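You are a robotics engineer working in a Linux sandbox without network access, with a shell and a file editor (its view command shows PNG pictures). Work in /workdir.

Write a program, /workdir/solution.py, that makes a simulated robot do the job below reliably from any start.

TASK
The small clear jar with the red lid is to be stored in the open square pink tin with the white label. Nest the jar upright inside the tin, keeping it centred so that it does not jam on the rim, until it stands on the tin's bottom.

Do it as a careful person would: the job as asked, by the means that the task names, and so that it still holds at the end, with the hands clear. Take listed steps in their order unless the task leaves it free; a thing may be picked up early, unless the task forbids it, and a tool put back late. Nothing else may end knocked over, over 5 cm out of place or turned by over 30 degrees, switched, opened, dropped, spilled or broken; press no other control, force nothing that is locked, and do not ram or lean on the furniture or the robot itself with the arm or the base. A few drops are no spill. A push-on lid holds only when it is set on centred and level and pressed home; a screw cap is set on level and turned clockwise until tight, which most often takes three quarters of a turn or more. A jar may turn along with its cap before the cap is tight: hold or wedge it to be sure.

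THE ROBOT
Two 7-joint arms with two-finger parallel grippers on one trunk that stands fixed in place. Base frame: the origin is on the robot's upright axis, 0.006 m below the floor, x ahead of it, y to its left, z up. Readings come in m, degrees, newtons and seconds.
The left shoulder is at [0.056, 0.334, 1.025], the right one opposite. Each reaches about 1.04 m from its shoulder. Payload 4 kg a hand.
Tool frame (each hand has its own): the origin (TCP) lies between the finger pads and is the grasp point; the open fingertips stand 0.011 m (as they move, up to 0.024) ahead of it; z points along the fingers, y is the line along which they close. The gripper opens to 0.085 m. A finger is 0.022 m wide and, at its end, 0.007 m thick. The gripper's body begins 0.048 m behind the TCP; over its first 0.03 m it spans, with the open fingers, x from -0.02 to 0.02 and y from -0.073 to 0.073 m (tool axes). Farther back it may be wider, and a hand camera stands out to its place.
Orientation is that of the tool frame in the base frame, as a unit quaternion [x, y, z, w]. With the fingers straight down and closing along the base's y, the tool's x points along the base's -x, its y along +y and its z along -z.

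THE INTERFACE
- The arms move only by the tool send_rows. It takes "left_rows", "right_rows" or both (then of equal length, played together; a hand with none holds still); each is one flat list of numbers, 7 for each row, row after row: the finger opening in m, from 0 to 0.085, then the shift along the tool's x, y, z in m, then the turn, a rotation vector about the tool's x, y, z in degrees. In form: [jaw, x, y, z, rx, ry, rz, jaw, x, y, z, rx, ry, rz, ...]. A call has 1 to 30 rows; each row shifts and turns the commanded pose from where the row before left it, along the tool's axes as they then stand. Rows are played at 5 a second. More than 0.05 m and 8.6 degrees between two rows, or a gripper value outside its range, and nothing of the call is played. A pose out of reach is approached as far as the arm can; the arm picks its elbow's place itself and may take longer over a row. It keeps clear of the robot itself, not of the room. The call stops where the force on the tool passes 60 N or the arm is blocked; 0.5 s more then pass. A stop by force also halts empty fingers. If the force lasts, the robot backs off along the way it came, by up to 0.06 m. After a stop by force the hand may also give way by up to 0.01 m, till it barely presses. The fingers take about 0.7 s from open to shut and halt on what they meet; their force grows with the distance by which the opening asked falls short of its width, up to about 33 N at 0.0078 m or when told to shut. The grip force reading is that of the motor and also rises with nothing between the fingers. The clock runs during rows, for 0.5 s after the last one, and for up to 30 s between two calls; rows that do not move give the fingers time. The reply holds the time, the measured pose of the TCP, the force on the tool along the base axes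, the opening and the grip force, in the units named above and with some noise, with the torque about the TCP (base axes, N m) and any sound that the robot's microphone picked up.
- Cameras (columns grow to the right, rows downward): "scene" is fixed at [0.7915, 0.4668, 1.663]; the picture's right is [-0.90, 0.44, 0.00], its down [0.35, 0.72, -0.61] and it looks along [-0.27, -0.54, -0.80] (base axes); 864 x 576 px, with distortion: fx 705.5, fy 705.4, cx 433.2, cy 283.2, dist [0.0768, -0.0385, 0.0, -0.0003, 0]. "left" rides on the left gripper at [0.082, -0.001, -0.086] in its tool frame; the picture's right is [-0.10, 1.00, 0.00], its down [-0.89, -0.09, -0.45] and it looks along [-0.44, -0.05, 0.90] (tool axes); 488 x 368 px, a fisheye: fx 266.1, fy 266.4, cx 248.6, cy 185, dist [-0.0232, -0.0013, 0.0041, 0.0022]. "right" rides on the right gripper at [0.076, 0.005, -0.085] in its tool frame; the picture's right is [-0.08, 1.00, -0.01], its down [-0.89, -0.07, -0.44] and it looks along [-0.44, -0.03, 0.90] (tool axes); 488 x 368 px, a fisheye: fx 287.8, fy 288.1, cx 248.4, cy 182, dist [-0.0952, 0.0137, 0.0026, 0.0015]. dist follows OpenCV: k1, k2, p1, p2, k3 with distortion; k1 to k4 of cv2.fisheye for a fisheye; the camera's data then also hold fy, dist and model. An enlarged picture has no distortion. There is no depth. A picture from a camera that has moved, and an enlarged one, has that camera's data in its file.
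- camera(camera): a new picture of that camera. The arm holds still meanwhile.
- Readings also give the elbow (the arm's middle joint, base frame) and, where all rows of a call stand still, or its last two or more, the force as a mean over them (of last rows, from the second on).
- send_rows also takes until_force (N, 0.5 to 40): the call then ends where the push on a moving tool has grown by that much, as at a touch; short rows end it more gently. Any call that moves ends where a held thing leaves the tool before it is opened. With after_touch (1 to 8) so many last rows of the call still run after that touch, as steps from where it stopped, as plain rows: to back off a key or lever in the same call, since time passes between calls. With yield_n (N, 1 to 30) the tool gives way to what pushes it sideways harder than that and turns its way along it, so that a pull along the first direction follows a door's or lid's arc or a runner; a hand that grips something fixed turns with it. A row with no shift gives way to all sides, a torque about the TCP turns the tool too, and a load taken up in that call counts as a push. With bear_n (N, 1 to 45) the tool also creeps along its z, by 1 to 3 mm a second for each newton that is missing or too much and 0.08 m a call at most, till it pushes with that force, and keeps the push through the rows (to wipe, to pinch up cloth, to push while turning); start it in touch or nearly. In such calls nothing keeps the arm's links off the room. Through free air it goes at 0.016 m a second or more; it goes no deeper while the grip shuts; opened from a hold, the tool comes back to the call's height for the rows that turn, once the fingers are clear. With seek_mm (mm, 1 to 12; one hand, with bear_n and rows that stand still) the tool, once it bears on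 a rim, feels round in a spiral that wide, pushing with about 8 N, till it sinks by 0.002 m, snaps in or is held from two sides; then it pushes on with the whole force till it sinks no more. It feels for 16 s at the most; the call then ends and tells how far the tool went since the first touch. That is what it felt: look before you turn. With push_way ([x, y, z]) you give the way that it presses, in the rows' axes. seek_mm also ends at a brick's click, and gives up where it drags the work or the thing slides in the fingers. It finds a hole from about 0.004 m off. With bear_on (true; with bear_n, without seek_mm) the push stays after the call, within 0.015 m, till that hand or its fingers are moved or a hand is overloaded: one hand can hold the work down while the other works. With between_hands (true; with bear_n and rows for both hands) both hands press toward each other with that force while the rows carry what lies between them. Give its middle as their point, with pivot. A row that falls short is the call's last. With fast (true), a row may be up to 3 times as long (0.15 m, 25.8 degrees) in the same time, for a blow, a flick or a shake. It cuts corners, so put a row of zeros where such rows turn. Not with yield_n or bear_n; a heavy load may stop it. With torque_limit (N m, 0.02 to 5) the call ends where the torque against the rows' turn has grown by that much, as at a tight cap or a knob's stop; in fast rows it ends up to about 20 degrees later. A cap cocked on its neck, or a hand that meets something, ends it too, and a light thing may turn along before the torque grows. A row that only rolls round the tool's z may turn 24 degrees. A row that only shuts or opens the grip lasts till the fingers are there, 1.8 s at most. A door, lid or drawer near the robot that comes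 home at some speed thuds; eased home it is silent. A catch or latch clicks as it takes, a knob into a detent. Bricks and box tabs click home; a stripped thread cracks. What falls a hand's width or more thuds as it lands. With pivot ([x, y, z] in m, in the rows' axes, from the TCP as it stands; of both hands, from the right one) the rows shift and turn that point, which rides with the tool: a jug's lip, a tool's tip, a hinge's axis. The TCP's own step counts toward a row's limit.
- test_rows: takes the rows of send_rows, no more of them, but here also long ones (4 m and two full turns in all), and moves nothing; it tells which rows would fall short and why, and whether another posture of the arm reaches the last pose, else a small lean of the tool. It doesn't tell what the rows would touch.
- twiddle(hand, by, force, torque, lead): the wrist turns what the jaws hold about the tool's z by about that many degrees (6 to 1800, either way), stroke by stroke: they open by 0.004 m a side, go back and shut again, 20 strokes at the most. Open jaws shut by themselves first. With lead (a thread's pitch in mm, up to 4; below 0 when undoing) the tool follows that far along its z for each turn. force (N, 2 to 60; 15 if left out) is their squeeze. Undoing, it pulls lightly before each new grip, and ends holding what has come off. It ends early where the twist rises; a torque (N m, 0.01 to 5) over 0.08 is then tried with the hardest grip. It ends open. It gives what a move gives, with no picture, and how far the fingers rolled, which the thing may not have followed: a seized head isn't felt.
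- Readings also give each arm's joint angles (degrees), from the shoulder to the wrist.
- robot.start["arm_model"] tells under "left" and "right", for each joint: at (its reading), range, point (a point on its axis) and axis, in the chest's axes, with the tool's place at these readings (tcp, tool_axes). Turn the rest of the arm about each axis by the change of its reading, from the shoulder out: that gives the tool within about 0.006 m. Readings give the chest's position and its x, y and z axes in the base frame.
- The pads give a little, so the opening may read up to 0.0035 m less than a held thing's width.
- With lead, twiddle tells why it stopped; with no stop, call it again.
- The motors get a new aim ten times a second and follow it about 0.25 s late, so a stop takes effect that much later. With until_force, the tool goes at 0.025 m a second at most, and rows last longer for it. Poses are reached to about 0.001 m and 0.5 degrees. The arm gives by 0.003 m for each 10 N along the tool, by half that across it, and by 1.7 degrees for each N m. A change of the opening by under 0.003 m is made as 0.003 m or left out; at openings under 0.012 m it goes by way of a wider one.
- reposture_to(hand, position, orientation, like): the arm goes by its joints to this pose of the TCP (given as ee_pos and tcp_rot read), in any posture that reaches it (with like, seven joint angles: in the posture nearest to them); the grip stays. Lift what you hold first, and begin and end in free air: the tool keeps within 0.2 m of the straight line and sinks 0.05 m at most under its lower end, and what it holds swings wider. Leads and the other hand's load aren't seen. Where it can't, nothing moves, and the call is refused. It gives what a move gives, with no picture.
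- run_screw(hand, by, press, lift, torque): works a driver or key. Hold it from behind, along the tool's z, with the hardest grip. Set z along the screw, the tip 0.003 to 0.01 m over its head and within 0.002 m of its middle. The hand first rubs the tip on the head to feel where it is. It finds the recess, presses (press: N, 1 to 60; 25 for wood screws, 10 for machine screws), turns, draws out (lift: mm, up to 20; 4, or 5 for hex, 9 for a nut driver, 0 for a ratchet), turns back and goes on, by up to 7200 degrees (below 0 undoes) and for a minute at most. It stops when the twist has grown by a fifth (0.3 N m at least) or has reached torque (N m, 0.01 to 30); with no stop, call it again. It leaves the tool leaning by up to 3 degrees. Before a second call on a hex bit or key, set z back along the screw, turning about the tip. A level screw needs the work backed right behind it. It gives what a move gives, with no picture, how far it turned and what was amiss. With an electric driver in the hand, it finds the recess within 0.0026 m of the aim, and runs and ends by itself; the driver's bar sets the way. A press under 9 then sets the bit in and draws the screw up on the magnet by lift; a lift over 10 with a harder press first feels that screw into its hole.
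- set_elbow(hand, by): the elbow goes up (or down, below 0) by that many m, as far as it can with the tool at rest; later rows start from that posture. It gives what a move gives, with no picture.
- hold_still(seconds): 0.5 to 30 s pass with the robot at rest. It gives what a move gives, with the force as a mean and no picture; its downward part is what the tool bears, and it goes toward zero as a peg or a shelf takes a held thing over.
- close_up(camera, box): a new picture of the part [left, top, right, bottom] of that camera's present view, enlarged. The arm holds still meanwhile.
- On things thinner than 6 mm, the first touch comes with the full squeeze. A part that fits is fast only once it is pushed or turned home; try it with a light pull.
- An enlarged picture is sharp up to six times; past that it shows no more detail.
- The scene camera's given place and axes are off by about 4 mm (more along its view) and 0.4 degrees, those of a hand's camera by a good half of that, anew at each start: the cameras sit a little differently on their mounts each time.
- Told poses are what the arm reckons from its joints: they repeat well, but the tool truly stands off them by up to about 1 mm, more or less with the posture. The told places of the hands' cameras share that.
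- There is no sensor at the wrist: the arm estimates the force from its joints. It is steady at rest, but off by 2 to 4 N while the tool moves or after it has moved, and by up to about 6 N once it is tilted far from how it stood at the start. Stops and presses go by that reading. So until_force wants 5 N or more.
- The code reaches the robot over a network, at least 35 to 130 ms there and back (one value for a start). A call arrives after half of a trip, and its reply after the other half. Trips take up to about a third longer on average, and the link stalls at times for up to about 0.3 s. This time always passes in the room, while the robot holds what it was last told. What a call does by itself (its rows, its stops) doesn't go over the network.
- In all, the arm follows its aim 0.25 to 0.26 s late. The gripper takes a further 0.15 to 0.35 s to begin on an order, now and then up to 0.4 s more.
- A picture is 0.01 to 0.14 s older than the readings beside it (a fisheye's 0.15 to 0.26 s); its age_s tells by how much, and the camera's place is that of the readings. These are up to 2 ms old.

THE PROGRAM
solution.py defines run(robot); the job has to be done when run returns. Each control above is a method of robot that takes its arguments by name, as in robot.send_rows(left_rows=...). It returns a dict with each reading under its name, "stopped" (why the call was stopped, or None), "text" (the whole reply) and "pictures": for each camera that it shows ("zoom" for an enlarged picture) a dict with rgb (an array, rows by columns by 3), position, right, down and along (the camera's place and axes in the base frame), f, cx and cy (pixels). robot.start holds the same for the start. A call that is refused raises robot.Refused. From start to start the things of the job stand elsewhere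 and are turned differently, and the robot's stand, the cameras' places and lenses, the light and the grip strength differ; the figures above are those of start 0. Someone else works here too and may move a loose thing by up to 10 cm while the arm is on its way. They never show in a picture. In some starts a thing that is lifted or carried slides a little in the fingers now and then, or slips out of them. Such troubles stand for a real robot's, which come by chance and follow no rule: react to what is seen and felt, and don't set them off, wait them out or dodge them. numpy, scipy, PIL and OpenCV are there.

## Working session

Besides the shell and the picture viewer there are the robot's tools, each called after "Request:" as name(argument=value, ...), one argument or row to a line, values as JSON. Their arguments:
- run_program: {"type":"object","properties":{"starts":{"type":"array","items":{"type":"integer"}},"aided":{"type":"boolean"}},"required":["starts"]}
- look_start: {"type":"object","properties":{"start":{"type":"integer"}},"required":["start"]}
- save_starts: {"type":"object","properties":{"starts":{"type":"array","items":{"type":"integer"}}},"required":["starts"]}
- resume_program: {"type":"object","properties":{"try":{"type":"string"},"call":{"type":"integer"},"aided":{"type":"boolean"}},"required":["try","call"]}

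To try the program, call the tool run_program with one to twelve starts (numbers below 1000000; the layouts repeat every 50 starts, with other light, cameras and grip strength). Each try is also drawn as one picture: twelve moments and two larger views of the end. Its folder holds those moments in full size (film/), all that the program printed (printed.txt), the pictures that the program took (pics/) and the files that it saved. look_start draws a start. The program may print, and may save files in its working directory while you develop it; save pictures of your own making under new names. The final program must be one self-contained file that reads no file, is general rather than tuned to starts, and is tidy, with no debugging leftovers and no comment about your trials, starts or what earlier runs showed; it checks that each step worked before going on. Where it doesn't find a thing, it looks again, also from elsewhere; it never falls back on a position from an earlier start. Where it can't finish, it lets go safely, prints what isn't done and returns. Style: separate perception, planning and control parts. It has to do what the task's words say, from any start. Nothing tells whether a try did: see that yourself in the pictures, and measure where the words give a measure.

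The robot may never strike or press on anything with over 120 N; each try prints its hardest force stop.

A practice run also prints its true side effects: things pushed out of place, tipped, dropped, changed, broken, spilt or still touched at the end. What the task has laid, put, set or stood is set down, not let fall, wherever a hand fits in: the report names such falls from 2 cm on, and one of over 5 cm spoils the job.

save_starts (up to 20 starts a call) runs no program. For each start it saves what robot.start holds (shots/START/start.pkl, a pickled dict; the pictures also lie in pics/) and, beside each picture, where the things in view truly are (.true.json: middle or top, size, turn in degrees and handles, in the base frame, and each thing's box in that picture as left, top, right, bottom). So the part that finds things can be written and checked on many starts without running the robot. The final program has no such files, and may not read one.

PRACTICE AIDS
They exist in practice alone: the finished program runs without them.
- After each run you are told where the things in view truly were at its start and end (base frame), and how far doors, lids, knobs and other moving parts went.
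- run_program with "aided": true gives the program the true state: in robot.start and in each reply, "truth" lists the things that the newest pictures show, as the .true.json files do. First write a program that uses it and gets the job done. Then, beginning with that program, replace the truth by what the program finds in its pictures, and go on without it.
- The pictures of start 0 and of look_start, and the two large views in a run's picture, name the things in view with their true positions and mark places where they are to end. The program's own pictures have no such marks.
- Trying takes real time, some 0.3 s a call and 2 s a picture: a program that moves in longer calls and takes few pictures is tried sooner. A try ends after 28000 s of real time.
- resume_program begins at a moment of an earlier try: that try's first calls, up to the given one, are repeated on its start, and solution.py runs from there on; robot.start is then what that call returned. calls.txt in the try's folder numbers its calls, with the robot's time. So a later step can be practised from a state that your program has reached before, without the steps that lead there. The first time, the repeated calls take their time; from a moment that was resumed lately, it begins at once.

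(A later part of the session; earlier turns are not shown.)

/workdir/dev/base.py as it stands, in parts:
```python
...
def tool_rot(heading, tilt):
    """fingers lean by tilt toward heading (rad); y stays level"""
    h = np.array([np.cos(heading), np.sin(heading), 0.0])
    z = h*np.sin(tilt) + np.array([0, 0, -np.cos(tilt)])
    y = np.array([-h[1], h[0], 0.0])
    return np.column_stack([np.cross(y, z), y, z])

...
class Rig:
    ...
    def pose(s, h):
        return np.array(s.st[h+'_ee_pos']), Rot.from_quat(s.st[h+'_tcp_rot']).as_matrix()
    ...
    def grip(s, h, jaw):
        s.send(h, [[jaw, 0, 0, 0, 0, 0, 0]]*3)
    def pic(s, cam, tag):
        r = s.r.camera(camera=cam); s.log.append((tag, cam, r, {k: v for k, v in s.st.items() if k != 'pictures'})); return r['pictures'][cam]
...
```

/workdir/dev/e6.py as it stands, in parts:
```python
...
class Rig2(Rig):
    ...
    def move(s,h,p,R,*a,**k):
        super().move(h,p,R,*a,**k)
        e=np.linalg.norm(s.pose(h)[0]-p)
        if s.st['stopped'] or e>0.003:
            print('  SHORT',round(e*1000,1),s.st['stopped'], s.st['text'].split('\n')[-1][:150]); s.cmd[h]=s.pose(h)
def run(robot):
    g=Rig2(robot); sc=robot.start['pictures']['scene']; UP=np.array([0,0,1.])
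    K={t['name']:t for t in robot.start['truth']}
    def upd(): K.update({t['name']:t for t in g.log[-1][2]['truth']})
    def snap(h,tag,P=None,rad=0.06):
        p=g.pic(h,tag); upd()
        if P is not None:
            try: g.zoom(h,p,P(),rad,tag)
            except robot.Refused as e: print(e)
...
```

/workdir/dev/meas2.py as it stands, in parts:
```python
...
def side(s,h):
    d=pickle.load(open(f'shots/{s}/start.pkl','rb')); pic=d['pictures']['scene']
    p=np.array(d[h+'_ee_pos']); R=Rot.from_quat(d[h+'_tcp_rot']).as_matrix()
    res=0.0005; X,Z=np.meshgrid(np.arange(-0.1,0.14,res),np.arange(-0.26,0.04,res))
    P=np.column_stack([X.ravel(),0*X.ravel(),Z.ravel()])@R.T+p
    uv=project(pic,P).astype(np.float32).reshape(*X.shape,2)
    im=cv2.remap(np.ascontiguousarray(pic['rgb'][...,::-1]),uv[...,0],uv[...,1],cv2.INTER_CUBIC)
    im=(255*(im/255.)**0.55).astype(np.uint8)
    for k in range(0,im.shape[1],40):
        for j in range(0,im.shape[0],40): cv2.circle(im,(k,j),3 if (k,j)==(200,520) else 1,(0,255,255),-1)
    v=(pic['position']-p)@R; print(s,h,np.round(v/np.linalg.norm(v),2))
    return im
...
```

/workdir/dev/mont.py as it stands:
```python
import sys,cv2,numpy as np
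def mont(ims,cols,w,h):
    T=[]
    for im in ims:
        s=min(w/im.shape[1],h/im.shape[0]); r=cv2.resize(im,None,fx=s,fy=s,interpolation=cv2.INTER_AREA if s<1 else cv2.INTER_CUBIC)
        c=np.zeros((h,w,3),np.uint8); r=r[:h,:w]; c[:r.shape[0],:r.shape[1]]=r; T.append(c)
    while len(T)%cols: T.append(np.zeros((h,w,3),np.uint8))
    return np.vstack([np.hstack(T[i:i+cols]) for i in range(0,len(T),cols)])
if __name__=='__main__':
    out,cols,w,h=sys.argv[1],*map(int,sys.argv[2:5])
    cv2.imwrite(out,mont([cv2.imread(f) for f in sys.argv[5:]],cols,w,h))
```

```bash
cd /workdir; cat > dev/show.py <<'EOF'
import sys; sys.path.insert(0,'/workdir/dev')
from base import *
from mont import mont
def get(run,tag,k=-1,cam='zoom'):
    L=pickle.load(open(f'/workdir/runs/{run}/log.pkl','rb'))
    l=[l for l in L if l[0]==tag and (l[1]==cam or cam=='hand' and l[1] in('left','right'))][k]
    return l[2]['pictures'][l[1]],l
EOF
python3 - <<'EOF'
import sys; sys.path.insert(0,'dev')
from show import *
ims=[]
for s in (0,18,14,19,3,15):
    p,l=get(f'010_start{s}','in'); ims.append(p['rgb'][:,144:720,::-1])
    for tag in ('grip','over','in'):
        p,l=get(f'010_start{s}',tag); st=l[3]
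        h='left' if st['left_opening']<0.08 else 'right'
        R=Rot.from_quat(st[h+'_tcp_rot']).as_matrix()
        print(s,tag,st[h+'_ee_pos'],'roll %.2f pitch %.2f'%(np.degrees(np.arcsin(R[2,1])),np.degrees(np.arcsin(R[2,0]))),[(t['centre'],t['yaw'],t['tilt'],t['foot_top_z']) for t in l[2]['truth'] if t['name'] in('trim jar','tea tin')])
cv2.imwrite('pics/a.png',mont(ims,3,520,520))
EOF
```

```text
0 grip [0.7099, 0.1381, 0.9131] roll -0.10 pitch 36.01 [([0.713, 0.137, 0.854], 152.0, 0, [0.806, 0.901]), ([0.798, -0.077, 0.863], -159.0, 0, [0.806, 0.919])]
0 over [0.7954, -0.0748, 1.0379] roll -0.03 pitch 35.97 [([0.798, -0.077, 0.979], 144.0, 0, [0.931, 1.026]), ([0.798, -0.077, 0.863], -159.0, 0, [0.806, 0.919])]
0 in [0.7947, -0.0753, 1.0206] roll 0.08 pitch 36.48 [([0.798, -0.077, 0.961], 144.0, 1, [0.913, 1.009]), ([0.798, -0.077, 0.863], -159.0, 0, [0.806, 0.919])]
18 grip [0.8582, 0.2498, 0.9073] roll -0.34 pitch 47.93 [([0.864, 0.25, 0.85], -89.0, 0, [0.802, 0.897]), ([0.812, -0.096, 0.859], -42.0, 0, [0.802, 0.915])]
18 over [0.806, -0.0958, 1.0327] roll -0.02 pitch 48.05 [([0.812, -0.095, 0.974], -80.0, 0, [0.926, 1.022]), ([0.812, -0.096, 0.859], -42.0, 0, [0.802, 0.915])]
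18 in [0.8057, -0.0962, 1.0154] roll 0.14 pitch 48.56 [([0.812, -0.096, 0.957], -80.0, 1, [0.909, 1.005]), ([0.812, -0.096, 0.859], -42.0, 0, [0.802, 0.915])]
14 grip [0.7931, 0.2581, 0.9072] roll 0.12 pitch 17.99 [([0.794, 0.258, 0.849], 81.0, 0, [0.802, 0.897]), ([0.674, -0.061, 0.858], -98.0, 0, [0.802, 0.915])]
14 over [0.6738, -0.0602, 1.0324] roll 0.07 pitch 18.16 [([0.674, -0.062, 0.975], 33.0, 0, [0.927, 1.022]), ([0.674, -0.061, 0.858], -98.0, 0, [0.802, 0.915])]
14 in [0.6735, -0.0598, 1.0149] roll -0.03 pitch 18.11 [([0.674, -0.061, 0.957], 33.0, 0, [0.909, 1.005]), ([0.674, -0.061, 0.858], -98.0, 0, [0.802, 0.915])]
19 grip [0.6832, 0.1588, 0.8996] roll -0.12 pitch 22.00 [([0.684, 0.16, 0.841], -85.0, 0, [0.794, 0.889]), ([0.802, -0.133, 0.85], 145.0, 0, [0.794, 0.907])]
19 over [0.801, -0.1335, 1.0251] roll -0.12 pitch 21.77 [([0.802, -0.134, 0.967], -109.0, 0, [0.919, 1.014]), ([0.802, -0.133, 0.85], 145.0, 0, [0.794, 0.907])]
19 in [0.8002, -0.1331, 1.0071] roll -0.32 pitch 22.13 [([0.802, -0.133, 0.949], -109.0, 0, [0.901, 0.997]), ([0.802, -0.133, 0.85], 145.0, 0, [0.794, 0.907])]
3 grip [0.6871, 0.1892, 0.909] roll -0.07 pitch 47.93 [([0.692, 0.193, 0.85], -54.0, 0, [0.803, 0.898]), ([0.904, -0.01, 0.859], -101.0, 0, [0.803, 0.916])]
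3 over [0.8986, -0.0135, 1.0342] roll 0.04 pitch 48.02 [([0.903, -0.011, 0.975], -62.0, 0, [0.927, 1.023]), ([0.904, -0.01, 0.859], -101.0, 0, [0.803, 0.916])]
3 in [0.899, -0.0127, 1.0169] roll 0.27 pitch 48.06 [([0.904, -0.01, 0.958], -62.0, 0, [0.91, 1.005]), ([0.904, -0.01, 0.859], -101.0, 0, [0.803, 0.916])]
15 grip [0.5243, 0.1146, 0.8994] roll -0.03 pitch 25.93 [([0.525, 0.116, 0.84], 44.0, 0, [0.793, 0.888]), ([0.815, -0.111, 0.849], -101.0, 0, [0.793, 0.906])]
15 over [0.8136, -0.1114, 1.0247] roll 0.17 pitch 26.07 [([0.815, -0.11, 0.966], 34.0, 0, [0.918, 1.014]), ([0.815, -0.111, 0.849], -101.0, 0, [0.793, 0.906])]
15 in [0.8146, -0.1115, 0.9193] roll 0.07 pitch 26.22 [([0.816, -0.11, 0.86], 34.0, 0, [0.813, 0.908]), ([0.816, -0.11, 0.849], -101.0, 0, [0.793, 0.906])]
```

View /workdir/pics/a.png

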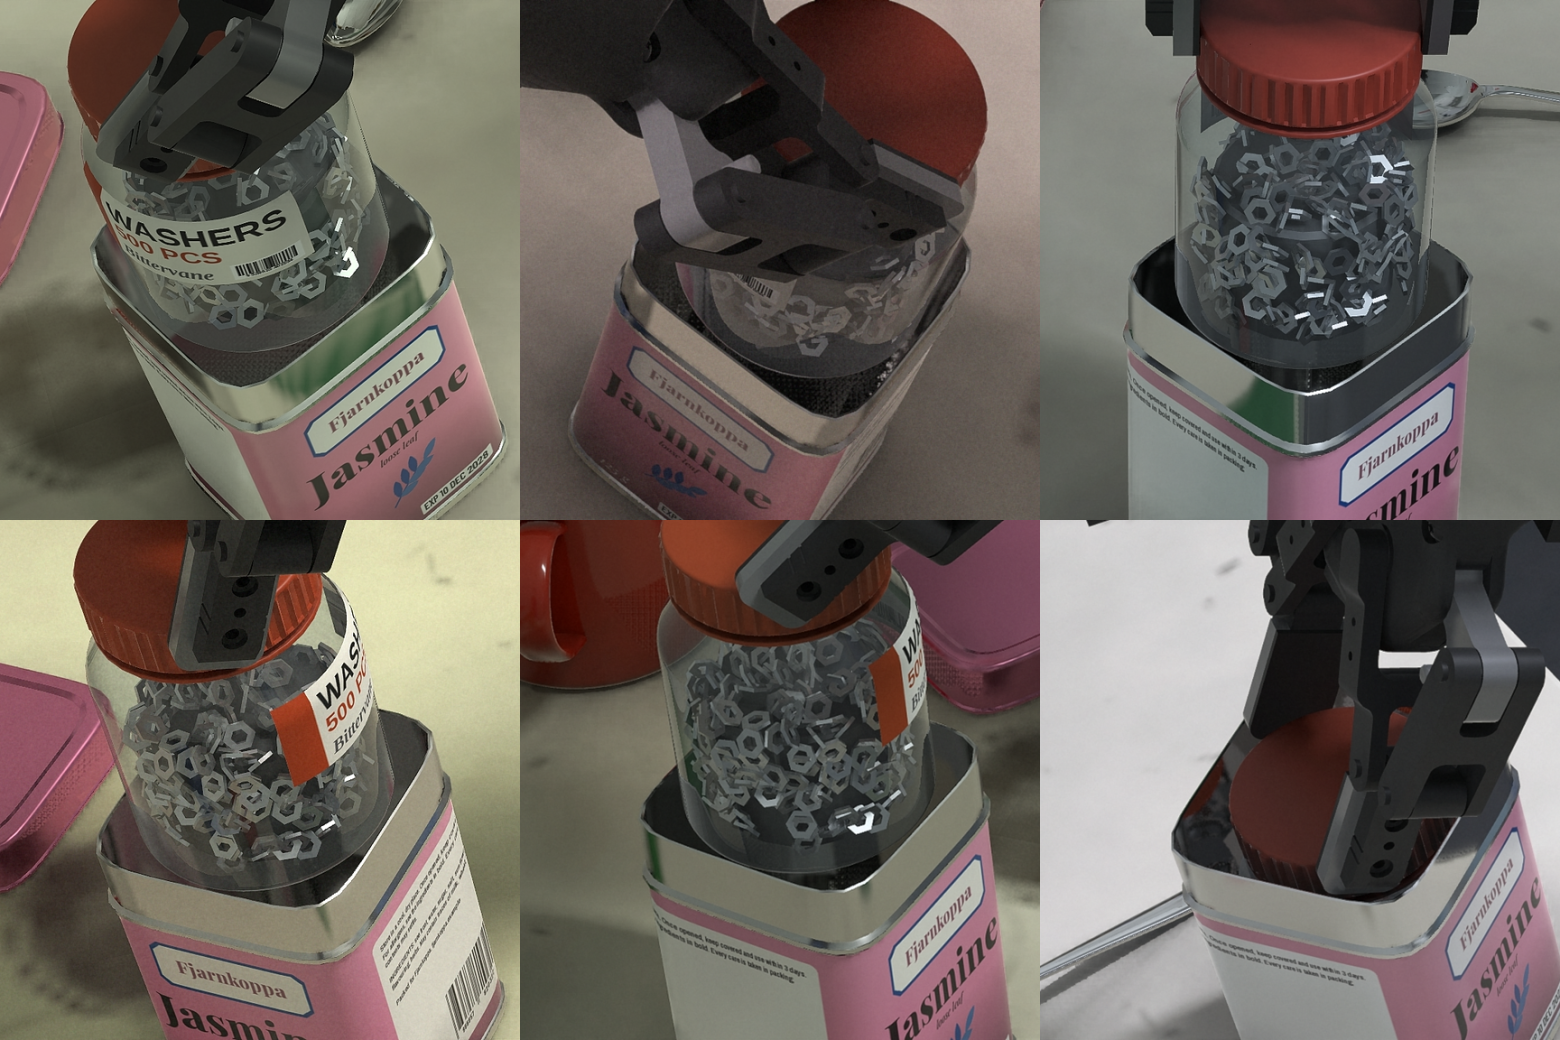

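```bash
cd /workdir; python3 - <<'EOF'
s=open('dev/e6.py').read()
open('dev/base2.py','w').write(s[:s.index('def run(')])
EOF
cat > dev/e7.py <<'EOF'
def run(robot):
    g=Rig2(robot); UP=np.array([0,0,1.]); h='right'
    K={t['name']:t for t in robot.start['truth']}
    def upd():
        g.pic('scene','x'); K.update({t['name']:t for t in g.log.pop()[2]['truth']})
    top=lambda n:np.array([*K[n]['centre'][:2],K[n]['foot_top_z'][1]])
    lid=lambda:top('trim jar'); rim=lambda:top('tea tin')
    R=tool_rot(0,0)
    g.move(h,rim()+0.1*UP,R,0.085); upd()
    g.move(h,lid()+0.06*UP,R,0.085,hold=5); upd()
    g.move(h,lid()+0.06*UP,R,0.085)
    g.move(h,lid()+0.008*UP,R,0.085,step=0.015); g.grip(h,0)
    g.move(h,lid()+0.135*UP,R,0,step=0.02); upd()
    g.move(h,rim()+0.115*UP,R,0,step=0.02); upd()
    out=[]
    for a in range(0,-50,-2):
        R=tool_rot(np.radians(a),0)
        g.move(h,rim()+0.107*UP,R,0,step=0.005,hold=1)
        Rig.move(g,h,rim()+0.085*UP,R,0,step=0.002,until_force=8); stop=bool(g.st['stopped'])
        if stop: g.cmd[h]=g.pose(h)
        upd()
        out.append(f"{(K['trim jar']['yaw']-K['tea tin']['yaw'])%90:.0f}:{'JAM' if stop else 'ok'}{1000*(K['trim jar']['foot_top_z'][0]-rim()[2]):.0f}/{K['trim jar']['tilt']}")
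        p=g.cmd[h][0].copy(); p[2]=rim()[2]+0.107
        g.move(h,p,R,0,step=0.004); upd()
    print(' '.join(out))
EOF
cat dev/base.py dev/base2.py dev/e7.py > solution.py
```

```text
(no output)
```

Request:
run_program(
  starts=[24,25],
  aided=true,
)

```text
start 24: the program ran to its end; ended at 142 s after 136 calls; force stops 0; side effects: jar is still touched; picture: runs/011_start24/film.png
truly, at the start (base frame, m): trim jar middle [0.485, 0.125, 0.839], turned -97.0 degrees; tea tin middle [0.498, -0.123, 0.848], turned 109.0 degrees; sponge middle [0.55, -0.001, 0.807]; flask cup middle [0.646, 0.223, 1.023], turned 4.0 degrees; teaspoon middle [0.608, -0.216, 0.798], turned -18.0 degrees; lid middle [0.734, -0.132, 0.8], turned 48.0 degrees
truly, at the end (base frame, m): trim jar middle [0.498, -0.123, 0.955], turned -145.0 degrees; tea tin middle [0.498, -0.123, 0.848], turned 110.0 degrees; sponge middle [0.55, -0.001, 0.807]; teaspoon middle [0.608, -0.216, 0.798], turned -18.0 degrees; lid middle [0.734, -0.132, 0.8], turned 48.0 degrees; flask cup middle [0.646, 0.223, 1.023], turned 4.0 degrees; vacuum flask middle [0.646, 0.223, 0.918], turned 4.0 degrees; lunch box lid middle [0.59, -0.497, 0.858], turned to -0.0 degrees (shut 0.0, open 105.0); lunch box middle [0.592, -0.496, 0.813], turned -66.0 degrees
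truly, parts that move: lunch box lid turns from 0 (shut) to 105 (open) degrees: -0 at the start, -0 to -0 on the way, -0 at the end
64:ok-19/0 62:ok-18/0 60:JAM-6/0 58:JAM-5/0 56:JAM-5/0 54:JAM-5/0 52:JAM-5/0 50:JAM-6/0 48:JAM-6/0 46:ok-18/0 44:ok-18/0 42:JAM-6/0 40:JAM-6/0 38:JAM-6/1 36:JAM-5/0 34:JAM-5/0 31:JAM-6/1 29:ok-18/0 27:ok-18/0 25:ok-17/0 23:JAM-6/0 21:JAM-5/0 19:JAM-6/0 17:JAM-5/0 15:JAM-5/0

start 25: the program ran to its end; ended at 142 s after 136 calls; force stops 0; side effects: jar is still touched; picture: runs/011_start25/film.png
truly, at the start (base frame, m): trim jar middle [0.487, 0.089, 0.847], turned 130.0 degrees; tea tin middle [0.549, -0.094, 0.856], turned 123.0 degrees; flask cup middle [0.652, 0.01, 1.032], turned -23.0 degrees; vacuum flask middle [0.652, 0.01, 0.926], turned -23.0 degrees; sponge middle [0.433, -0.141, 0.816]
truly, at the end (base frame, m): trim jar middle [0.529, -0.096, 0.964], turned 86.0 degrees; tea tin middle [0.53, -0.095, 0.856], turned 118.0 degrees; flask cup middle [0.652, 0.01, 1.032], turned -23.0 degrees; vacuum flask middle [0.652, 0.01, 0.926], turned -23.0 degrees; sponge middle [0.433, -0.141, 0.816]; enamel mug middle [0.808, -0.015, 0.84], turned 3.0 degrees; enamel mug middle [0.831, -0.152, 0.84], turned 110.0 degrees; lid middle [0.69, -0.351, 0.809], turned 14.0 degrees; enamel mug middle [0.835, -0.303, 0.84], turned 109.0 degrees; teaspoon middle [0.586, -0.475, 0.807], turned 26.0 degrees
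  SHORT 5.1 None chest axes: [[1.0, 0.0, -0.0001], [0.0, 1.0, -0.0002], [0.0001, 0.0002, 1.0]]
  SHORT 7.8 None chest axes: [[1.0, 0.0, 0.0], [0.0, 1.0, 0.0], [0.0, 0.0, 1.0]]
  SHORT 3.2 None chest axes: [[1.0, 0.0, 0.0], [0.0, 1.0, 0.0], [0.0, 0.0, 1.0]]
8:ok-19/0 7:ok-18/0 5:JAM-6/0 3:JAM-5/0 1:JAM-5/0 89:JAM-5/0 87:JAM-5/0 85:JAM-6/1 83:ok-18/0 81:ok-17/0 80:ok-16/0 79:ok-16/0 77:JAM-6/1 80:ok-19/0 78:JAM-6/0 76:JAM-6/0 74:JAM-6/0 72:JAM-6/1 70:JAM-6/0 68:JAM-6/0 66:JAM-6/1 63:ok-19/1 62:ok-18/1 60:JAM-6/1 58:JAM-6/0
```

```bash
cd /workdir
python3 - <<'EOF'
import sys; sys.path.insert(0,'dev')
from show import *
ims=[]
for s in (14,3,19):
    for tag,cam in (('tin_far','hand'),('tin_near','zoom'),('jar_near','hand'),('pregrip','zoom'),('tin_held','hand')):
        p,l=get(f'010_start{s}',tag,cam=cam); ims.append(p['rgb'][...,::-1])
cv2.imwrite('pics/a.png',mont(ims,5,380,310))
EOF
```

```text
(no output)
```

View /workdir/pics/a.png

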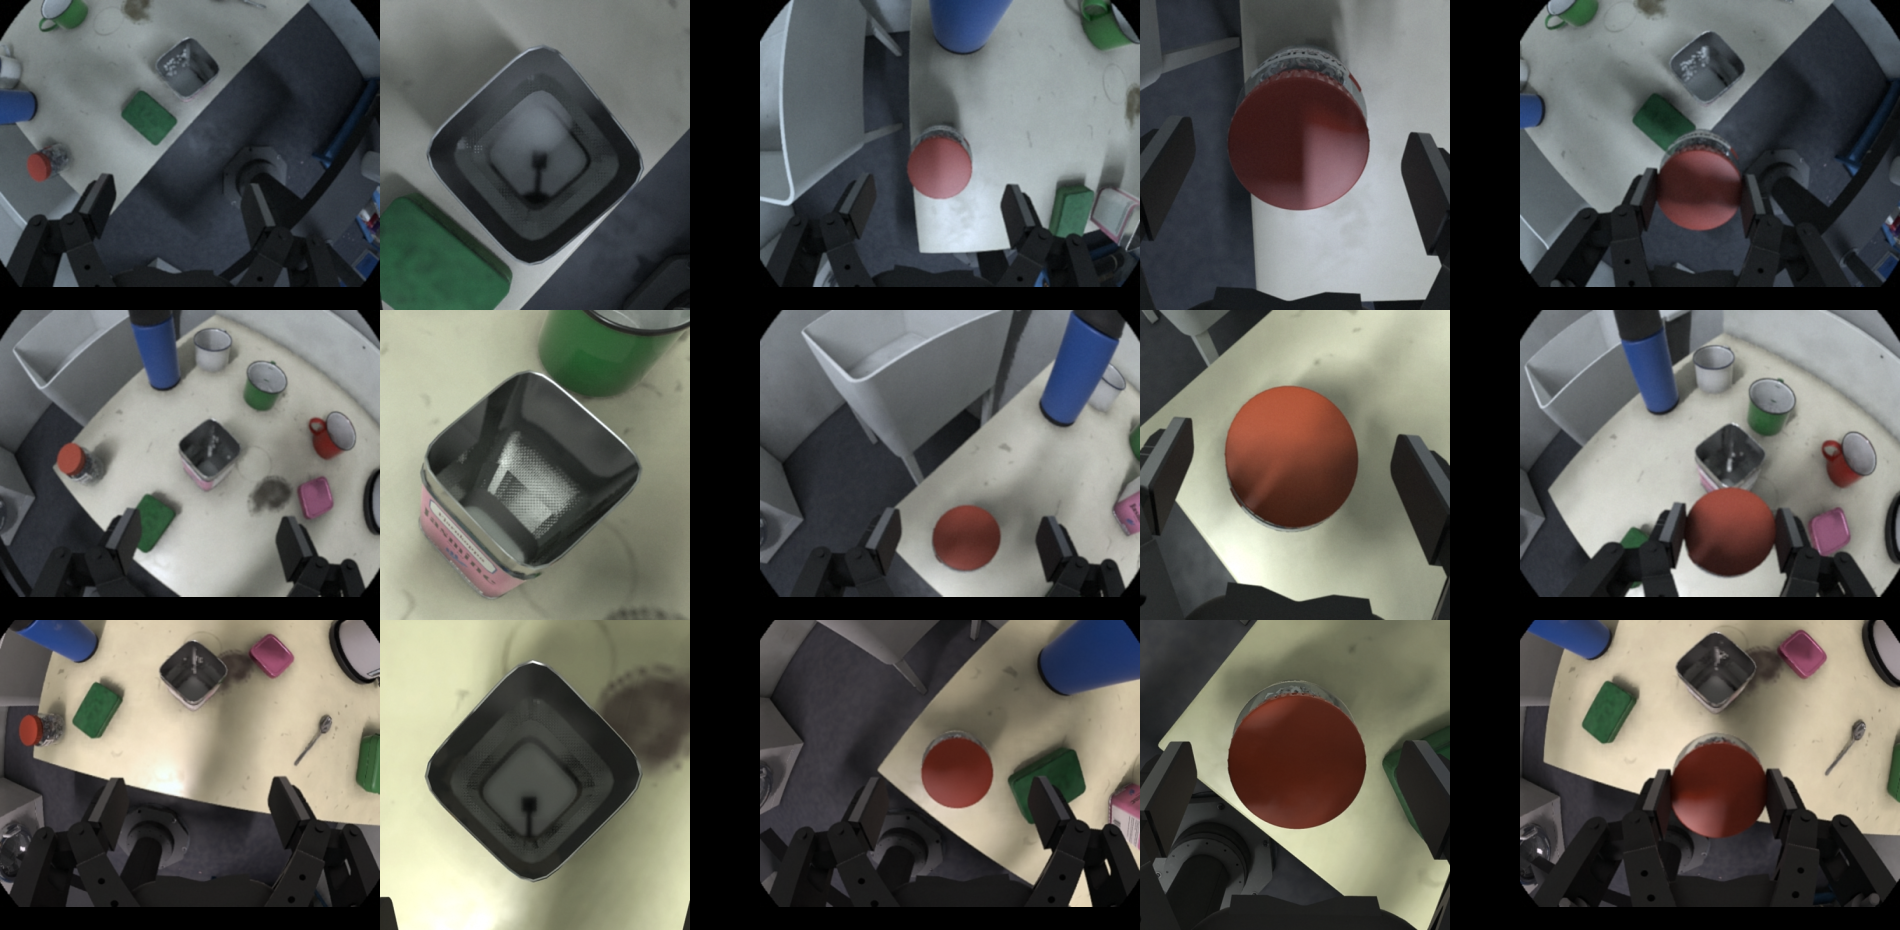

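```bash
mkdir -p /workdir/src; cd /workdir; cat > src/a_head.py <<'EOF'
"""Nest the red-lidded jar upright in the open pink tin.

One hand measures the tin and the jar with its camera, pinches the jar by the
lid and lowers it into the tin with the fingers over two opposite corners. The
hand leans as far as its reach demands while the jar stays upright.

Parts: perception, planning, control, and the job that ties them together.
Lengths are in metres and angles in radians, in the base frame unless noted.
"""
from dataclasses import dataclass, replace

import cv2
import numpy as np
from scipy.optimize import least_squares
from scipy.spatial.transform import Rotation

DEG = np.pi / 180
UP = np.array([0.0, 0.0, 1.0])

# Nominal sizes. They seed the search; heights and scales are then measured.
COUNTER_HEIGHT = 0.80
WORK_CENTRE, WORK_SPAN = (0.65, 0.0), 0.52
JAR_HEIGHT, JAR_RADIUS = 0.095, 0.034
LID_RADIUS, LID_DEPTH = 0.029, 0.019
TIN_HEIGHT, TIN_HALF_WIDTH, TIN_FLOOR = 0.113, 0.0358, 0.004
TIN_RADIUS = 0.047
FLASK_HEIGHT, FLASK_RADIUS = 0.26, 0.039

# The gripper, in tool axes.
JAW_OPEN = 0.085
FINGER_HALF_WIDTH = 0.011
TIP_WHEN_OPEN, TIP_ON_LID, TIP_WHEN_SHUT = 0.011, 0.0195, 0.024


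def level(angle):
    """Level unit vector(s) at this angle from the base's x."""
    return np.stack([np.cos(angle), np.sin(angle), np.zeros_like(angle)], axis=-1)


def unit(vectors):
    return vectors / np.linalg.norm(vectors, axis=-1, keepdims=True)


def bearing(vector):
    return np.arctan2(vector[1], vector[0])


def level_distance(a, b):
    return float(np.hypot(a[0] - b[0], a[1] - b[1]))


def wrap(angle, period):
    return (angle + period / 2) % period - period / 2


@dataclass
class Thing:
    """The lid or the tin: middle of its top, its turn, its size against the nominal one."""
    top: np.ndarray
    yaw: float = 0.0
    scale: float = 1.0


EOF
cat > src/b_perception.py <<'EOF'
# ---------------------------------------------------------------------------
# Perception
# ---------------------------------------------------------------------------

class View:
    """A picture with its camera model."""

    def __init__(self, picture, shift=0.0):
        self.position = np.asarray(picture["position"], float) + shift
        self.axes = np.array([picture["right"], picture["down"], picture["along"]], float)
        self.focal = np.array([picture["f"], picture.get("fy", picture["f"])], float)
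        self.centre = np.array([picture["cx"], picture["cy"]], float)
        self.fisheye = picture.get("model") == "fisheye"
        self.dist = np.asarray(picture.get("dist", np.zeros(5)), float)
        self.rgb = self._balanced(np.asarray(picture["rgb"], np.float32))
        self.grey = self.rgb.mean(axis=2)
        self.size = np.array(self.grey.shape[::-1])

    @staticmethod
    def _balanced(rgb):
        """Takes the colour cast out, judged by the brighter pixels with little colour."""
        pixels = rgb[::4, ::4].reshape(-1, 3) + 1.0
        pale = pixels[pixels.min(axis=1) > 0.6 * pixels.max(axis=1)]
        if len(pale) < 50:
            return rgb
        light = pale.mean(axis=1, keepdims=True)
        cast = np.median((pale / light)[light[:, 0] >= np.median(light)], axis=0)
        return rgb / cast.astype(np.float32)

    def project(self, points):
        x, y, z = np.moveaxis((points - self.position) @ self.axes.T, -1, 0)
        k = self.dist
        if self.fisheye:
            r = np.maximum(np.hypot(x, y), 1e-9)
            angle = np.arctan2(r, z)
            a2 = np.minimum(angle, 1.3) ** 2
            gain = angle * (1 + a2 * (k[0] + a2 * (k[1] + a2 * (k[2] + a2 * k[3])))) / r
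            u, v = x * gain, y * gain
        else:
            x, y = x / np.maximum(z, 1e-3), y / np.maximum(z, 1e-3)
            r2 = np.minimum(x * x + y * y, 1.2)
            gain = 1 + r2 * (k[0] + r2 * (k[1] + r2 * k[4]))
            u = x * gain + 2 * k[2] * x * y + k[3] * (r2 + 2 * x * x)
            v = y * gain + 2 * k[3] * x * y + k[2] * (r2 + 2 * y * y)
        return np.stack([u, v], axis=-1) * self.focal + self.centre

    def ray(self, pixel):
        bent = ((np.asarray(pixel, float) - self.centre) / self.focal).reshape(1, 1, 2)
        undistort = cv2.fisheye.undistortPoints if self.fisheye else cv2.undistortPoints
        x, y = undistort(bent, np.eye(3), self.dist).ravel()
        return unit(np.array([x, y, 1.0]) @ self.axes)

    def at_height(self, direction, height):
        """Where the line of sight in this direction is at that height."""
        return self.position + direction * (height - self.position[2]) / direction[2]

    def sample(self, image, points):
        """The image's values at a 2-d array of points in space; zero outside the picture."""
        pixels = np.clip(self.project(points), -10, self.size + 10).astype(np.float32)
        return cv2.remap(np.asarray(image, np.float32), pixels, None, cv2.INTER_LINEAR)

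    def box_around(self, point, radius):
        """The part of the picture that holds a ball, or None if its middle is out of view."""
        middle = self.project(point)
        if np.any(middle < 8) or np.any(middle > self.size - 8):
            return None
        along = unit(point - self.position)
        across = unit(np.cross(along, self.axes[:2]))
        pixels = self.project(point + radius * np.vstack([across, -across]))
        low, high = np.maximum(pixels.min(axis=0), 0), np.minimum(pixels.max(axis=0), self.size)
        return [int(value) for value in (*low, *high)]

    def colour_mask(self, hue, spread, saturation):
        """Pixels within spread degrees of a hue, and at least this saturated."""
        h, s, v = cv2.split(cv2.cvtColor(cv2.GaussianBlur(self.rgb, (0, 0), 0.8), cv2.COLOR_RGB2HSV))
        return ((np.abs(wrap(h - hue, 360)) < spread) & (s > saturation) & (s * v > 14)).astype(np.uint8)

    def red(self):
        return self.colour_mask(6, 18, 0.3)

    def pink(self):
        return self.colour_mask(335, 22, 0.2)

    def blue(self):
        return self.colour_mask(220, 25, 0.5)


def in_work_area(point):
    return np.abs(point[:2] - WORK_CENTRE).max() < WORK_SPAN


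def lid_outline(top, camera, scale=1.0):
    """The upright lid's silhouette as offsets from its top, and their outward directions."""
    outward = level(np.linspace(0, 2 * np.pi, 120, endpoint=False))
    side_shows = outward @ (camera - top) > scale * LID_RADIUS
    depth = np.where(side_shows, LID_DEPTH, 0.001)
    return scale * (LID_RADIUS * outward - depth[:, None] * UP), outward


def rim_outline(yaw, scale=1.0):
    """The tin's rounded square mouth as offsets from its middle, and their outward directions."""
    spokes = level(np.linspace(0, 2 * np.pi, 120, endpoint=False))
    points = spokes / (spokes ** 6).sum(axis=1, keepdims=True) ** (1 / 6)
    turn = Rotation.from_rotvec(yaw * UP)
    return turn.apply(scale * TIN_HALF_WIDTH * points), turn.apply(unit(points ** 5))


def find_lids(view, heights):
    """Red patches shaped like the upright lid at one of these heights: (score, Thing), best first."""
    mask = cv2.morphologyEx(view.red(), cv2.MORPH_OPEN, np.ones((3, 3), np.uint8))
    count, labels, stats, middles = cv2.connectedComponentsWithStats(mask)
    found = []
    for label in range(1, count):
        direction = view.ray(middles[label])
        if stats[label, cv2.CC_STAT_AREA] < 80 or direction[2] > -0.2:
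            continue
        patch, fits = labels == label, []
        for height in heights:
            top = view.at_height(direction, height - LID_DEPTH / 2) + LID_DEPTH / 2 * UP
            if not in_work_area(top) or height > view.position[2] - 0.05:
                continue
            outline = view.project(top + lid_outline(top, view.position)[0])
            shape = cv2.fillPoly(np.zeros_like(mask), [np.round(outline).astype(np.int32)], 1) > 0
            fits.append(((shape & patch).sum() / (shape | patch).sum(), Thing(top)))
        found += best_first(fits)[:1]
    return best_first([fit for fit in found if fit[0] > 0.55])


def find_tins(view, height, around=WORK_CENTRE, span=WORK_SPAN):
    """Bare metal, rounded square mouths over a pink body: (score, Thing), best first."""
    cell, half = 0.0015, 36
    steps = np.arange(-span, span, cell)
    plane = np.stack(np.broadcast_arrays(around[0] + steps, around[1] + steps[:, None], height), axis=-1)
    flat = cv2.GaussianBlur(view.sample(np.log(view.grey + 20), plane), (0, 0), 0.7)
    gy, gx = np.gradient(flat)
    power = gx * gx + gy * gy + 0.04 ** 2
    # Doubling an edge's angle makes dark-to-light and light-to-dark count alike.
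    edges = [cv2.GaussianBlur(part / power, (0, 0), 0.8) for part in (gx * gx - gy * gy, 2 * gx * gy)]
    yaws = np.arange(0, 90, 6) * DEG
    scores = []
    for yaw in yaws:
        points, outward = rim_outline(yaw)
        columns, rows = np.round(points[:, :2] / cell + half).astype(int).T
        doubled = 2 * bearing(outward.T)
        score = 0
        for edge, weights in zip(edges, (np.cos(doubled), np.sin(doubled))):
            kernel = np.zeros((2 * half + 1, 2 * half + 1), np.float32)
            np.add.at(kernel, (rows, columns), weights / len(weights))
            score = score + cv2.filter2D(edge, -1, kernel, borderType=cv2.BORDER_CONSTANT)
        scores.append(score)
    best, turn = np.max(scores, axis=0), np.argmax(scores, axis=0)
    peaks = (best == cv2.dilate(best, np.ones((25, 25), np.uint8))) & (best > 0.3)
    pink, coloured = view.pink(), view.colour_mask(0, 181, 0.35)
    found = []
    for row, column in zip(*np.nonzero(peaks)):
        tin = Thing(plane[row, column], yaws[turn[row, column]])
        if has_tin_colours(view, tin, pink, coloured):
            found.append((float(best[row, column]), tin))
    return best_first(found)


def has_tin_colours(view, tin, pink, coloured):
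    """A mouth without much colour, and pink on the walls as far as they face the camera."""
    points, outward = rim_outline(tin.yaw)
    mouth = tin.top + np.linspace(0.2, 0.85, 6)[:, None, None] * points
    if view.sample(coloured | pink, mouth).mean() > 0.6:
        return False
    facing = outward @ unit(view.position - tin.top) > 0.4
    if facing.sum() < 20:
        return True
    walls = tin.top + points[facing] - np.linspace(0.022, 0.105, 16)[:, None, None] * UP
    return view.sample(pink, walls).mean() > 0.04


def find_flask(views, counter):
    """Foot of the tall blue flask, voted for by all the views; None if there is none."""
    steps = np.arange(-WORK_SPAN, WORK_SPAN, 0.008)
    feet = np.stack(np.broadcast_arrays(WORK_CENTRE[0] + steps, WORK_CENTRE[1] + steps[:, None], counter), axis=-1)
    heights = np.linspace(0.03, 0.17, 6)
    votes = 0
    for view in views:
        blue = view.blue()
        away = unit((feet - view.position) * [1, 1, 0] + 1e-9)
        side = np.cross(away, UP)
        inside = [feet + h * UP + s * FLASK_RADIUS * side for h in heights for s in (-0.7, 0, 0.7)]
        beside = [feet + h * UP + s * FLASK_RADIUS * side for h in heights for s in (-1.4, 1.4)]
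        beyond = [feet - 1.3 * FLASK_RADIUS * away, feet + FLASK_HEIGHT * UP]
        shares = [np.mean([view.sample(blue, p) for p in group], axis=0) for group in (inside, beside, beyond)]
        votes = votes + np.maximum(shares[0] - shares[1] - shares[2], 0)
    best = np.unravel_index(np.argmax(votes), votes.shape)
    return feet[best] if votes[best] > 0.6 else None


def best_first(scored):
    return sorted(scored, key=lambda entry: -entry[0])


def fit_outline(view, signal, outline, guess, reaches):
    """Moves a model outline onto the edges where the signal falls going outward.

    outline(parameters) gives points in space and their outward directions. Returns
    the parameters and the share of the outline that lies on a clear edge.
    """
    signal = cv2.GaussianBlur(signal, (0, 0), 1.0)
    parameters, support = np.array(guess, float), 0.0
    for reach in reaches:
        points, outward = outline(parameters)
        steps = np.arange(-reach, reach, 0.0001)
        profiles = view.sample(signal, points[:, None] + steps[:, None] * outward[:, None])
        fall = profiles[:, :-8] - profiles[:, 8:]
        clear = fall.max(axis=1) > max(4.0, 0.2 * np.median(fall.max(axis=1)))
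        if clear.mean() < 0.25:
            return parameters, 0.0
        edges = view.project(points + steps[fall.argmax(axis=1) + 4, None] * outward)
        per_mm = view.project(points + 0.001 * outward) - view.project(points)
        gauge = per_mm / (per_mm ** 2).sum(axis=1, keepdims=True)

        def misfit_mm(trial):
            return ((view.project(outline(trial)[0]) - edges) * gauge).sum(axis=1)[clear]

        fit = least_squares(misfit_mm, parameters, loss="cauchy", f_scale=150 * reach, x_scale="jac")
        parameters, support = fit.x, np.sum(np.abs(fit.fun) < 0.6) / len(points)
    return parameters, support


def fit_lid(view, lid):
    """The lid placed exactly in a close view, its distance judged by its size; or None."""
    redness = view.rgb[..., 0] - view.rgb[..., 1]
    top, support = lid.top, 0.0
    for reach in (0.008, 0.004, 0.002, 0.0015):
        points, outward = lid_outline(top, view.position, lid.scale)
        top, support = fit_outline(view, redness, lambda p: (p + points, outward), top, [reach])
    return replace(lid, top=top) if support > 0.6 else None


def fit_rim(view, tin, least_support=0.6):
    """The tin's mouth placed exactly in a close view, its distance judged by its size; or None."""
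    def outline(parameters):
        points, outward = rim_outline(parameters[3], tin.scale)
        return parameters[:3] + points, outward

    darkness = -60 * np.log(view.grey + 20)
    fit, support = fit_outline(view, darkness, outline, [*tin.top, tin.yaw], (0.005, 0.003, 0.002, 0.0015))
    return replace(tin, top=fit[:3], yaw=fit[3]) if support > least_support else None


def fit_camera_shift(view, tcp, rotation):
    """How far the hand's camera sits from its told place (tool axes), judged by the open pads."""
    across, along = np.linspace(-0.006, 0.006, 20), np.linspace(-0.016, 0.005, 20)
    points, outward = [], []
    for y in (-JAW_OPEN / 2, JAW_OPEN / 2):
        points += [(x, y, TIP_WHEN_OPEN) for x in across] + [(-FINGER_HALF_WIDTH, y, z) for z in along]
        outward += [(0, -np.sign(y), 0)] * (len(across) + len(along))
    points, outward = np.array(points), np.array(outward) @ rotation.T

    def outline(shift):
        return tcp + (points - shift) @ rotation.T, outward

    shift, support = fit_outline(view, -view.grey, outline, np.zeros(3), (0.008, 0.003, 0.0015))
    return shift if support > 0.85 and np.linalg.norm(shift) < 0.012 else None


def triangulate(sightings):
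    """Joins (camera place, Thing) sightings into one Thing of true size; None if they disagree."""
    def misfit(parameters):
        top, growth = parameters[:3], parameters[3]
        terms = [[(growth - 1) / 0.03]]
        for camera, thing in sightings:
            sight = thing.top - camera
            error = camera + growth * sight - top
            terms += [np.cross(error, unit(sight)) / 0.0005, [error @ sight / (sight @ sight) / 0.007]]
        return np.concatenate(terms)

    last = sightings[-1][1]
    fit = least_squares(misfit, [*last.top, 1.0])
    if np.abs(fit.fun).max() > 4:
        return None
    return replace(last, top=fit.x[:3], scale=last.scale * fit.x[3])


EOF
cat > dev/t_coarse.py <<'EOF'
import json,pickle,time
exec(open('src/a_head.py').read()+open('src/b_perception.py').read())
for s in range(30):
    d=pickle.load(open(f'shots/{s}/start.pkl','rb'))
    T={t['name']:t for c in ('scene','left','right') for t in json.load(open(f'shots/{s}/pics/000_{c}.true.json'))['things']}
    V={c:View(p) for c,p in d['pictures'].items()}
    f=lambda L,n:' '.join(f"{sc:.2f}@{1000*level_distance(t.top,T[n]['centre']):.0f}" for sc,t in L[:2])
    t0=time.time()
    fl=find_flask(V.values(),0.8); ft=T.get('flask cup')
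    print(s,'LID',' | '.join(f(find_lids(v,[0.895]),'trim jar') for v in V.values()),' TIN',' | '.join(f(find_tins(v,0.913),'tea tin') for v in V.values()),' FL',None if fl is None else (round(1000*level_distance(fl,ft['centre'])) if ft else fl[:2].round(2)))
print(time.time()-t0)
EOF
python3 dev/t_coarse.py; python3 - <<'EOF'
import pickle
L=pickle.load(open('/workdir/runs/010_start18/log.pkl','rb'))
print([l for l in L[0][3]['text'].split('\n') if not l.startswith(('left_','right_','chest'))])
EOF
```

```text
0 LID 0.95@10 0.70@423 | 0.65@400 | 0.94@3  TIN 0.70@11 0.38@34 | 0.80@4 0.39@187 | 0.37@226 0.35@590  FL [0.95 0.16]
1 LID 0.95@6 0.56@270 | 0.87@187 0.82@31 | 0.65@166 0.55@21  TIN 0.78@4 0.40@166 | 0.64@21 0.36@252 | 0.79@15 0.48@352  FL 22
2 LID 0.96@10 | 0.93@2 | 0.95@3  TIN 0.67@8 0.42@33 | 0.80@4 0.33@470 | 0.48@536 0.43@208  FL 10
3 LID 0.95@9 0.63@443 | 0.93@3 | 0.94@1  TIN 0.82@7 | 0.41@253 0.39@44 | 0.50@73 0.34@65  FL [0.95 0.22]
4 LID 0.94@3 0.67@366 | 0.75@337 | 0.87@8  TIN 0.83@5 0.41@437 | 0.81@4 0.55@269 |   FL [0.95 0.06]
5 LID 0.94@19 | 0.94@1 0.78@476 | 0.93@4 0.83@439  TIN 0.80@16 | 0.78@5 0.35@90 | 0.77@4 0.44@495  FL 9
6 LID 0.96@8 | 0.73@401 | 0.94@5 0.62@389  TIN  | 0.35@626 0.33@632 | 0.83@16 0.38@44  FL [0.98 0.26]
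7 LID 0.95@9 | 0.71@344 | 0.89@5 0.66@310  TIN 0.75@8 0.43@22 | 0.35@86 0.33@89 | 0.37@416 0.36@2  FL [0.84 0.21]
8 LID 0.96@2 | 0.93@6 0.78@446 | 0.95@2  TIN 0.67@4 0.31@93 | 0.86@3 0.46@408 | 0.37@510 0.34@549  FL 9
9 LID 0.87@23 | 0.63@15 | 0.88@13  TIN 0.76@18 0.33@79 | 0.73@12 0.36@250 | 0.43@564 0.38@18  FL [0.93 0.24]
10 LID 0.92@6 | 0.86@14 0.69@397 | 0.89@5 0.61@395  TIN 0.86@5 0.44@113 | 0.37@508 | 0.45@518 0.42@198  FL 8
11 LID 0.95@8 |  | 0.89@5  TIN 0.72@5 0.40@90 | 0.86@6 0.40@230 | 0.38@263  FL [0.92 0.08]
12 LID 0.91@0 0.71@460 | 0.82@447 | 0.89@22  TIN 0.74@7 0.30@574 | 0.61@18 0.38@212 | 0.48@26 0.41@613  FL [0.95 0.22]
13 LID 0.95@12 0.67@397 | 0.84@407 0.83@405 | 0.85@3 0.63@341  TIN 0.78@16 | 0.79@9 | 0.42@65 0.39@544  FL [0.95 0.15]
14 LID 0.95@6 0.66@421 | 0.82@447 | 0.89@4  TIN 0.85@3 0.59@396 | 0.75@7 0.34@434 | 0.44@6 0.43@29  FL [0.97 0.22]
15 LID 0.88@10 | 0.84@20 | 0.81@12 0.69@419  TIN 0.84@14 0.40@693 | 0.40@100 0.36@63 | 0.47@500 0.37@224  FL 8
16 LID 0.94@2 0.60@357 | 0.92@3 0.60@324 | 0.89@7 0.58@293  TIN 0.82@9 0.40@92 | 0.62@10 0.41@65 |   FL [ 0.99 -0.04]
17 LID 0.96@7 | 0.65@400 0.62@20 | 0.91@14 0.67@397  TIN 0.83@9 | 0.70@22 0.32@206 | 0.38@665 0.30@636  FL [0.95 0.25]
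18 LID 0.97@9 | 0.79@286 | 0.91@5 0.64@258  TIN 0.78@5 0.45@547 | 0.80@8 0.40@141 | 0.35@378  FL [0.99 0.18]
19 LID 0.91@6 | 0.74@12 0.56@446 | 0.90@11 0.67@439  TIN 0.82@9 | 0.75@12 0.47@317 | 0.37@763 0.31@684  FL [0.87 0.12]
20 LID 0.91@6 | 0.79@390 | 0.85@13 0.56@367  TIN 0.76@6 0.32@35 | 0.72@9 0.34@200 | 0.33@683 0.33@777  FL [0.88 0.22]
21 LID 0.89@6 0.58@560 | 0.95@5 0.72@526 | 0.96@4 0.68@511  TIN 0.87@7 0.49@321 | 0.42@291 0.39@310 | 0.71@17 0.43@415  FL 4
22 LID 0.95@3 0.68@132 | 0.89@128 0.89@4 |   TIN 0.86@3 | 0.43@7 0.37@264 | 0.49@5 0.40@67  FL [0.97 0.22]
23 LID 0.93@10 0.57@307 | 0.88@8 0.65@255 | 0.91@9  TIN 0.77@9 0.33@52 | 0.75@5 0.46@201 | 0.39@7 0.31@308  FL 11
24 LID 0.94@3 | 0.84@10 0.80@439 | 0.87@10 0.75@419  TIN 0.66@4 0.31@29 | 0.73@7 0.38@467 | 0.69@15 0.42@408  FL 39
25 LID 0.96@0 | 0.94@3 0.71@462 | 0.95@2 0.71@426  TIN 0.47@52 0.42@224 | 0.69@2 0.37@232 | 0.75@2 0.43@268  FL 3
26 LID 0.95@7 | 0.63@359 | 0.82@300  TIN 0.85@10 0.40@43 | 0.74@8 | 0.33@171 0.32@198  FL [0.99 0.1 ]
27 LID 0.95@8 0.71@534 | 0.81@386 | 0.93@9 0.59@416  TIN 0.71@7 | 0.83@7 0.36@294 | 0.37@550 0.37@554  FL [0.84 0.12]
28 LID 0.94@2 0.64@525 | 0.79@422 | 0.87@16  TIN 0.76@5 | 0.69@16 0.33@263 | 0.79@13 0.39@522  FL [0.91 0.2 ]
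29 LID 0.94@7 0.67@442 | 0.92@2 0.69@469 | 0.93@6 0.74@372  TIN 0.78@7 | 0.80@3 0.32@281 | 0.53@5 0.44@477  FL 4
2.0776000022888184
['t: 10.2', 'left hand out of reach, approached as far as the arm can: row 8 (row 8: the arm would meet the other arm; short by 0.011 m and 1.0 degrees)', "left joints allow a turn about the tool's z of: [250.0, 0.0]"]
```

```bash
cd /workdir; cat > dev/t_fine.py <<'EOF'
import json,pickle,time
exec(open('src/a_head.py').read()+open('src/b_perception.py').read())
np.set_printoptions(precision=1,suppress=True)
for s in (6,25):
    d=pickle.load(open(f'shots/{s}/start.pkl','rb')); v=View(d['pictures']['scene'])
    old=has_tin_colours; has_tin_colours=lambda *a:True
    sc,tin=find_tins(v,0.913)[0]; has_tin_colours=old
    points, outward = rim_outline(tin.yaw)
    mouth = tin.top + np.linspace(0.2, 0.85, 6)[:, None, None] * points
    facing = outward @ unit(view.position - tin.top) > 0.4
    walls = tin.top + points[facing] - np.linspace(0.022, 0.105, 16)[:, None, None] * UP
    print(s,sc,tin.top*1000,view.sample(view.pink(),walls).mean()) if 0 else None
EOF
cat > dev/t_fine.py <<'EOF'
import json,pickle,time
exec(open('src/a_head.py').read()+open('src/b_perception.py').read())
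np.set_printoptions(precision=1,suppress=True)
out=[]
for s in range(30):
    d=pickle.load(open(f'shots/{s}/start.pkl','rb')); view=View(d['pictures']['scene'])
    T={t['name']:t for t in json.load(open(f'shots/{s}/pics/000_scene.true.json'))['things']}
    old=has_tin_colours; has_tin_colours=lambda *a:True
    sc,tin=find_tins(view,0.913,T['tea tin']['centre'],0.1)[0]; has_tin_colours=old
    points, outward = rim_outline(tin.yaw)
    mouth = tin.top + np.linspace(0.2, 0.85, 6)[:, None, None] * points
    facing = outward @ unit(view.position - tin.top) > 0.4
    walls = tin.top + points[facing] - np.linspace(0.022, 0.105, 16)[:, None, None] * UP
    out.append('%d:%.2f/%.2f/%.2f'%(s,view.sample(view.pink(),walls).mean(),view.sample(view.colour_mask(345,30,0.18),walls).mean(),view.sample(view.colour_mask(0,181,0.35)|view.pink(),mouth).mean()))
print(' '.join(out))
for s in (0,18,15,14,3,19):
    L=pickle.load(open(f'runs/010_start{s}/log.pkl','rb')); h=L[0][1]; print('start',s,h)
    for tag,cam,r,st in L:
        T={t['name']:t for t in r['truth']}
        top=lambda n:np.array([*T[n]['centre'][:2],T[n]['foot_top_z'][1]])
        v=View(r['pictures'][cam]); R=Rotation.from_quat(st[h+'_tcp_rot']).as_matrix(); p=np.array(st[h+'_ee_pos'])
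        if np.linalg.norm(v.position-p)>0.2: continue
        if cam==h and tag in('tin_near','jar_near','pregrip'):
            sh=fit_camera_shift(v,p,R); print('   pads',tag,None if sh is None else sh*1000)
        if cam=='zoom' and tag.startswith('tin'):
            f=fit_rim(v,Thing(top('tea tin'),T['tea tin']['yaw']*DEG))
            print('   rim ',tag,None if f is None else ((top('tea tin')-f.top)@R*1000,round(f.yaw/DEG-T['tea tin']['yaw'],1)))
        if cam=='zoom' and tag in('jar_far','jar_near','pregrip','lift'):
            f=fit_lid(v,Thing(top('trim jar')))
            print('   lid ',tag,None if f is None else (top('trim jar')-f.top)@R*1000)
EOF
python3 dev/t_fine.py | sed 's/np.float64//; s/array//' | awk '/^start/{printf "\n%s",$0;next}{printf "%s",$0}' | tr -s ' '
```

```text
Traceback (most recent call last):
  File "/workdir/dev/t_fine.py", line 14, in <module>
    out.append('%d:%.2f/%.2f/%.2f'%(s,view.sample(view.pink(),walls).mean(),view.sample(view.colour_mask(345,30,0.18),walls).mean(),view.sample(view.colour_mask(0,181,0.35)|view.pink(),mouth).mean()))
                                      ~~~~~~~~~~~^^^^^^^^^^^^^^^^^^^
  File "<string>", line 123, in sample
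cv2.error: OpenCV(4.12.0) /io/opencv/modules/imgproc/src/imgwarp.cpp:1703: error: (-215:Assertion failed) !_map1.empty() in function 'remap'
```

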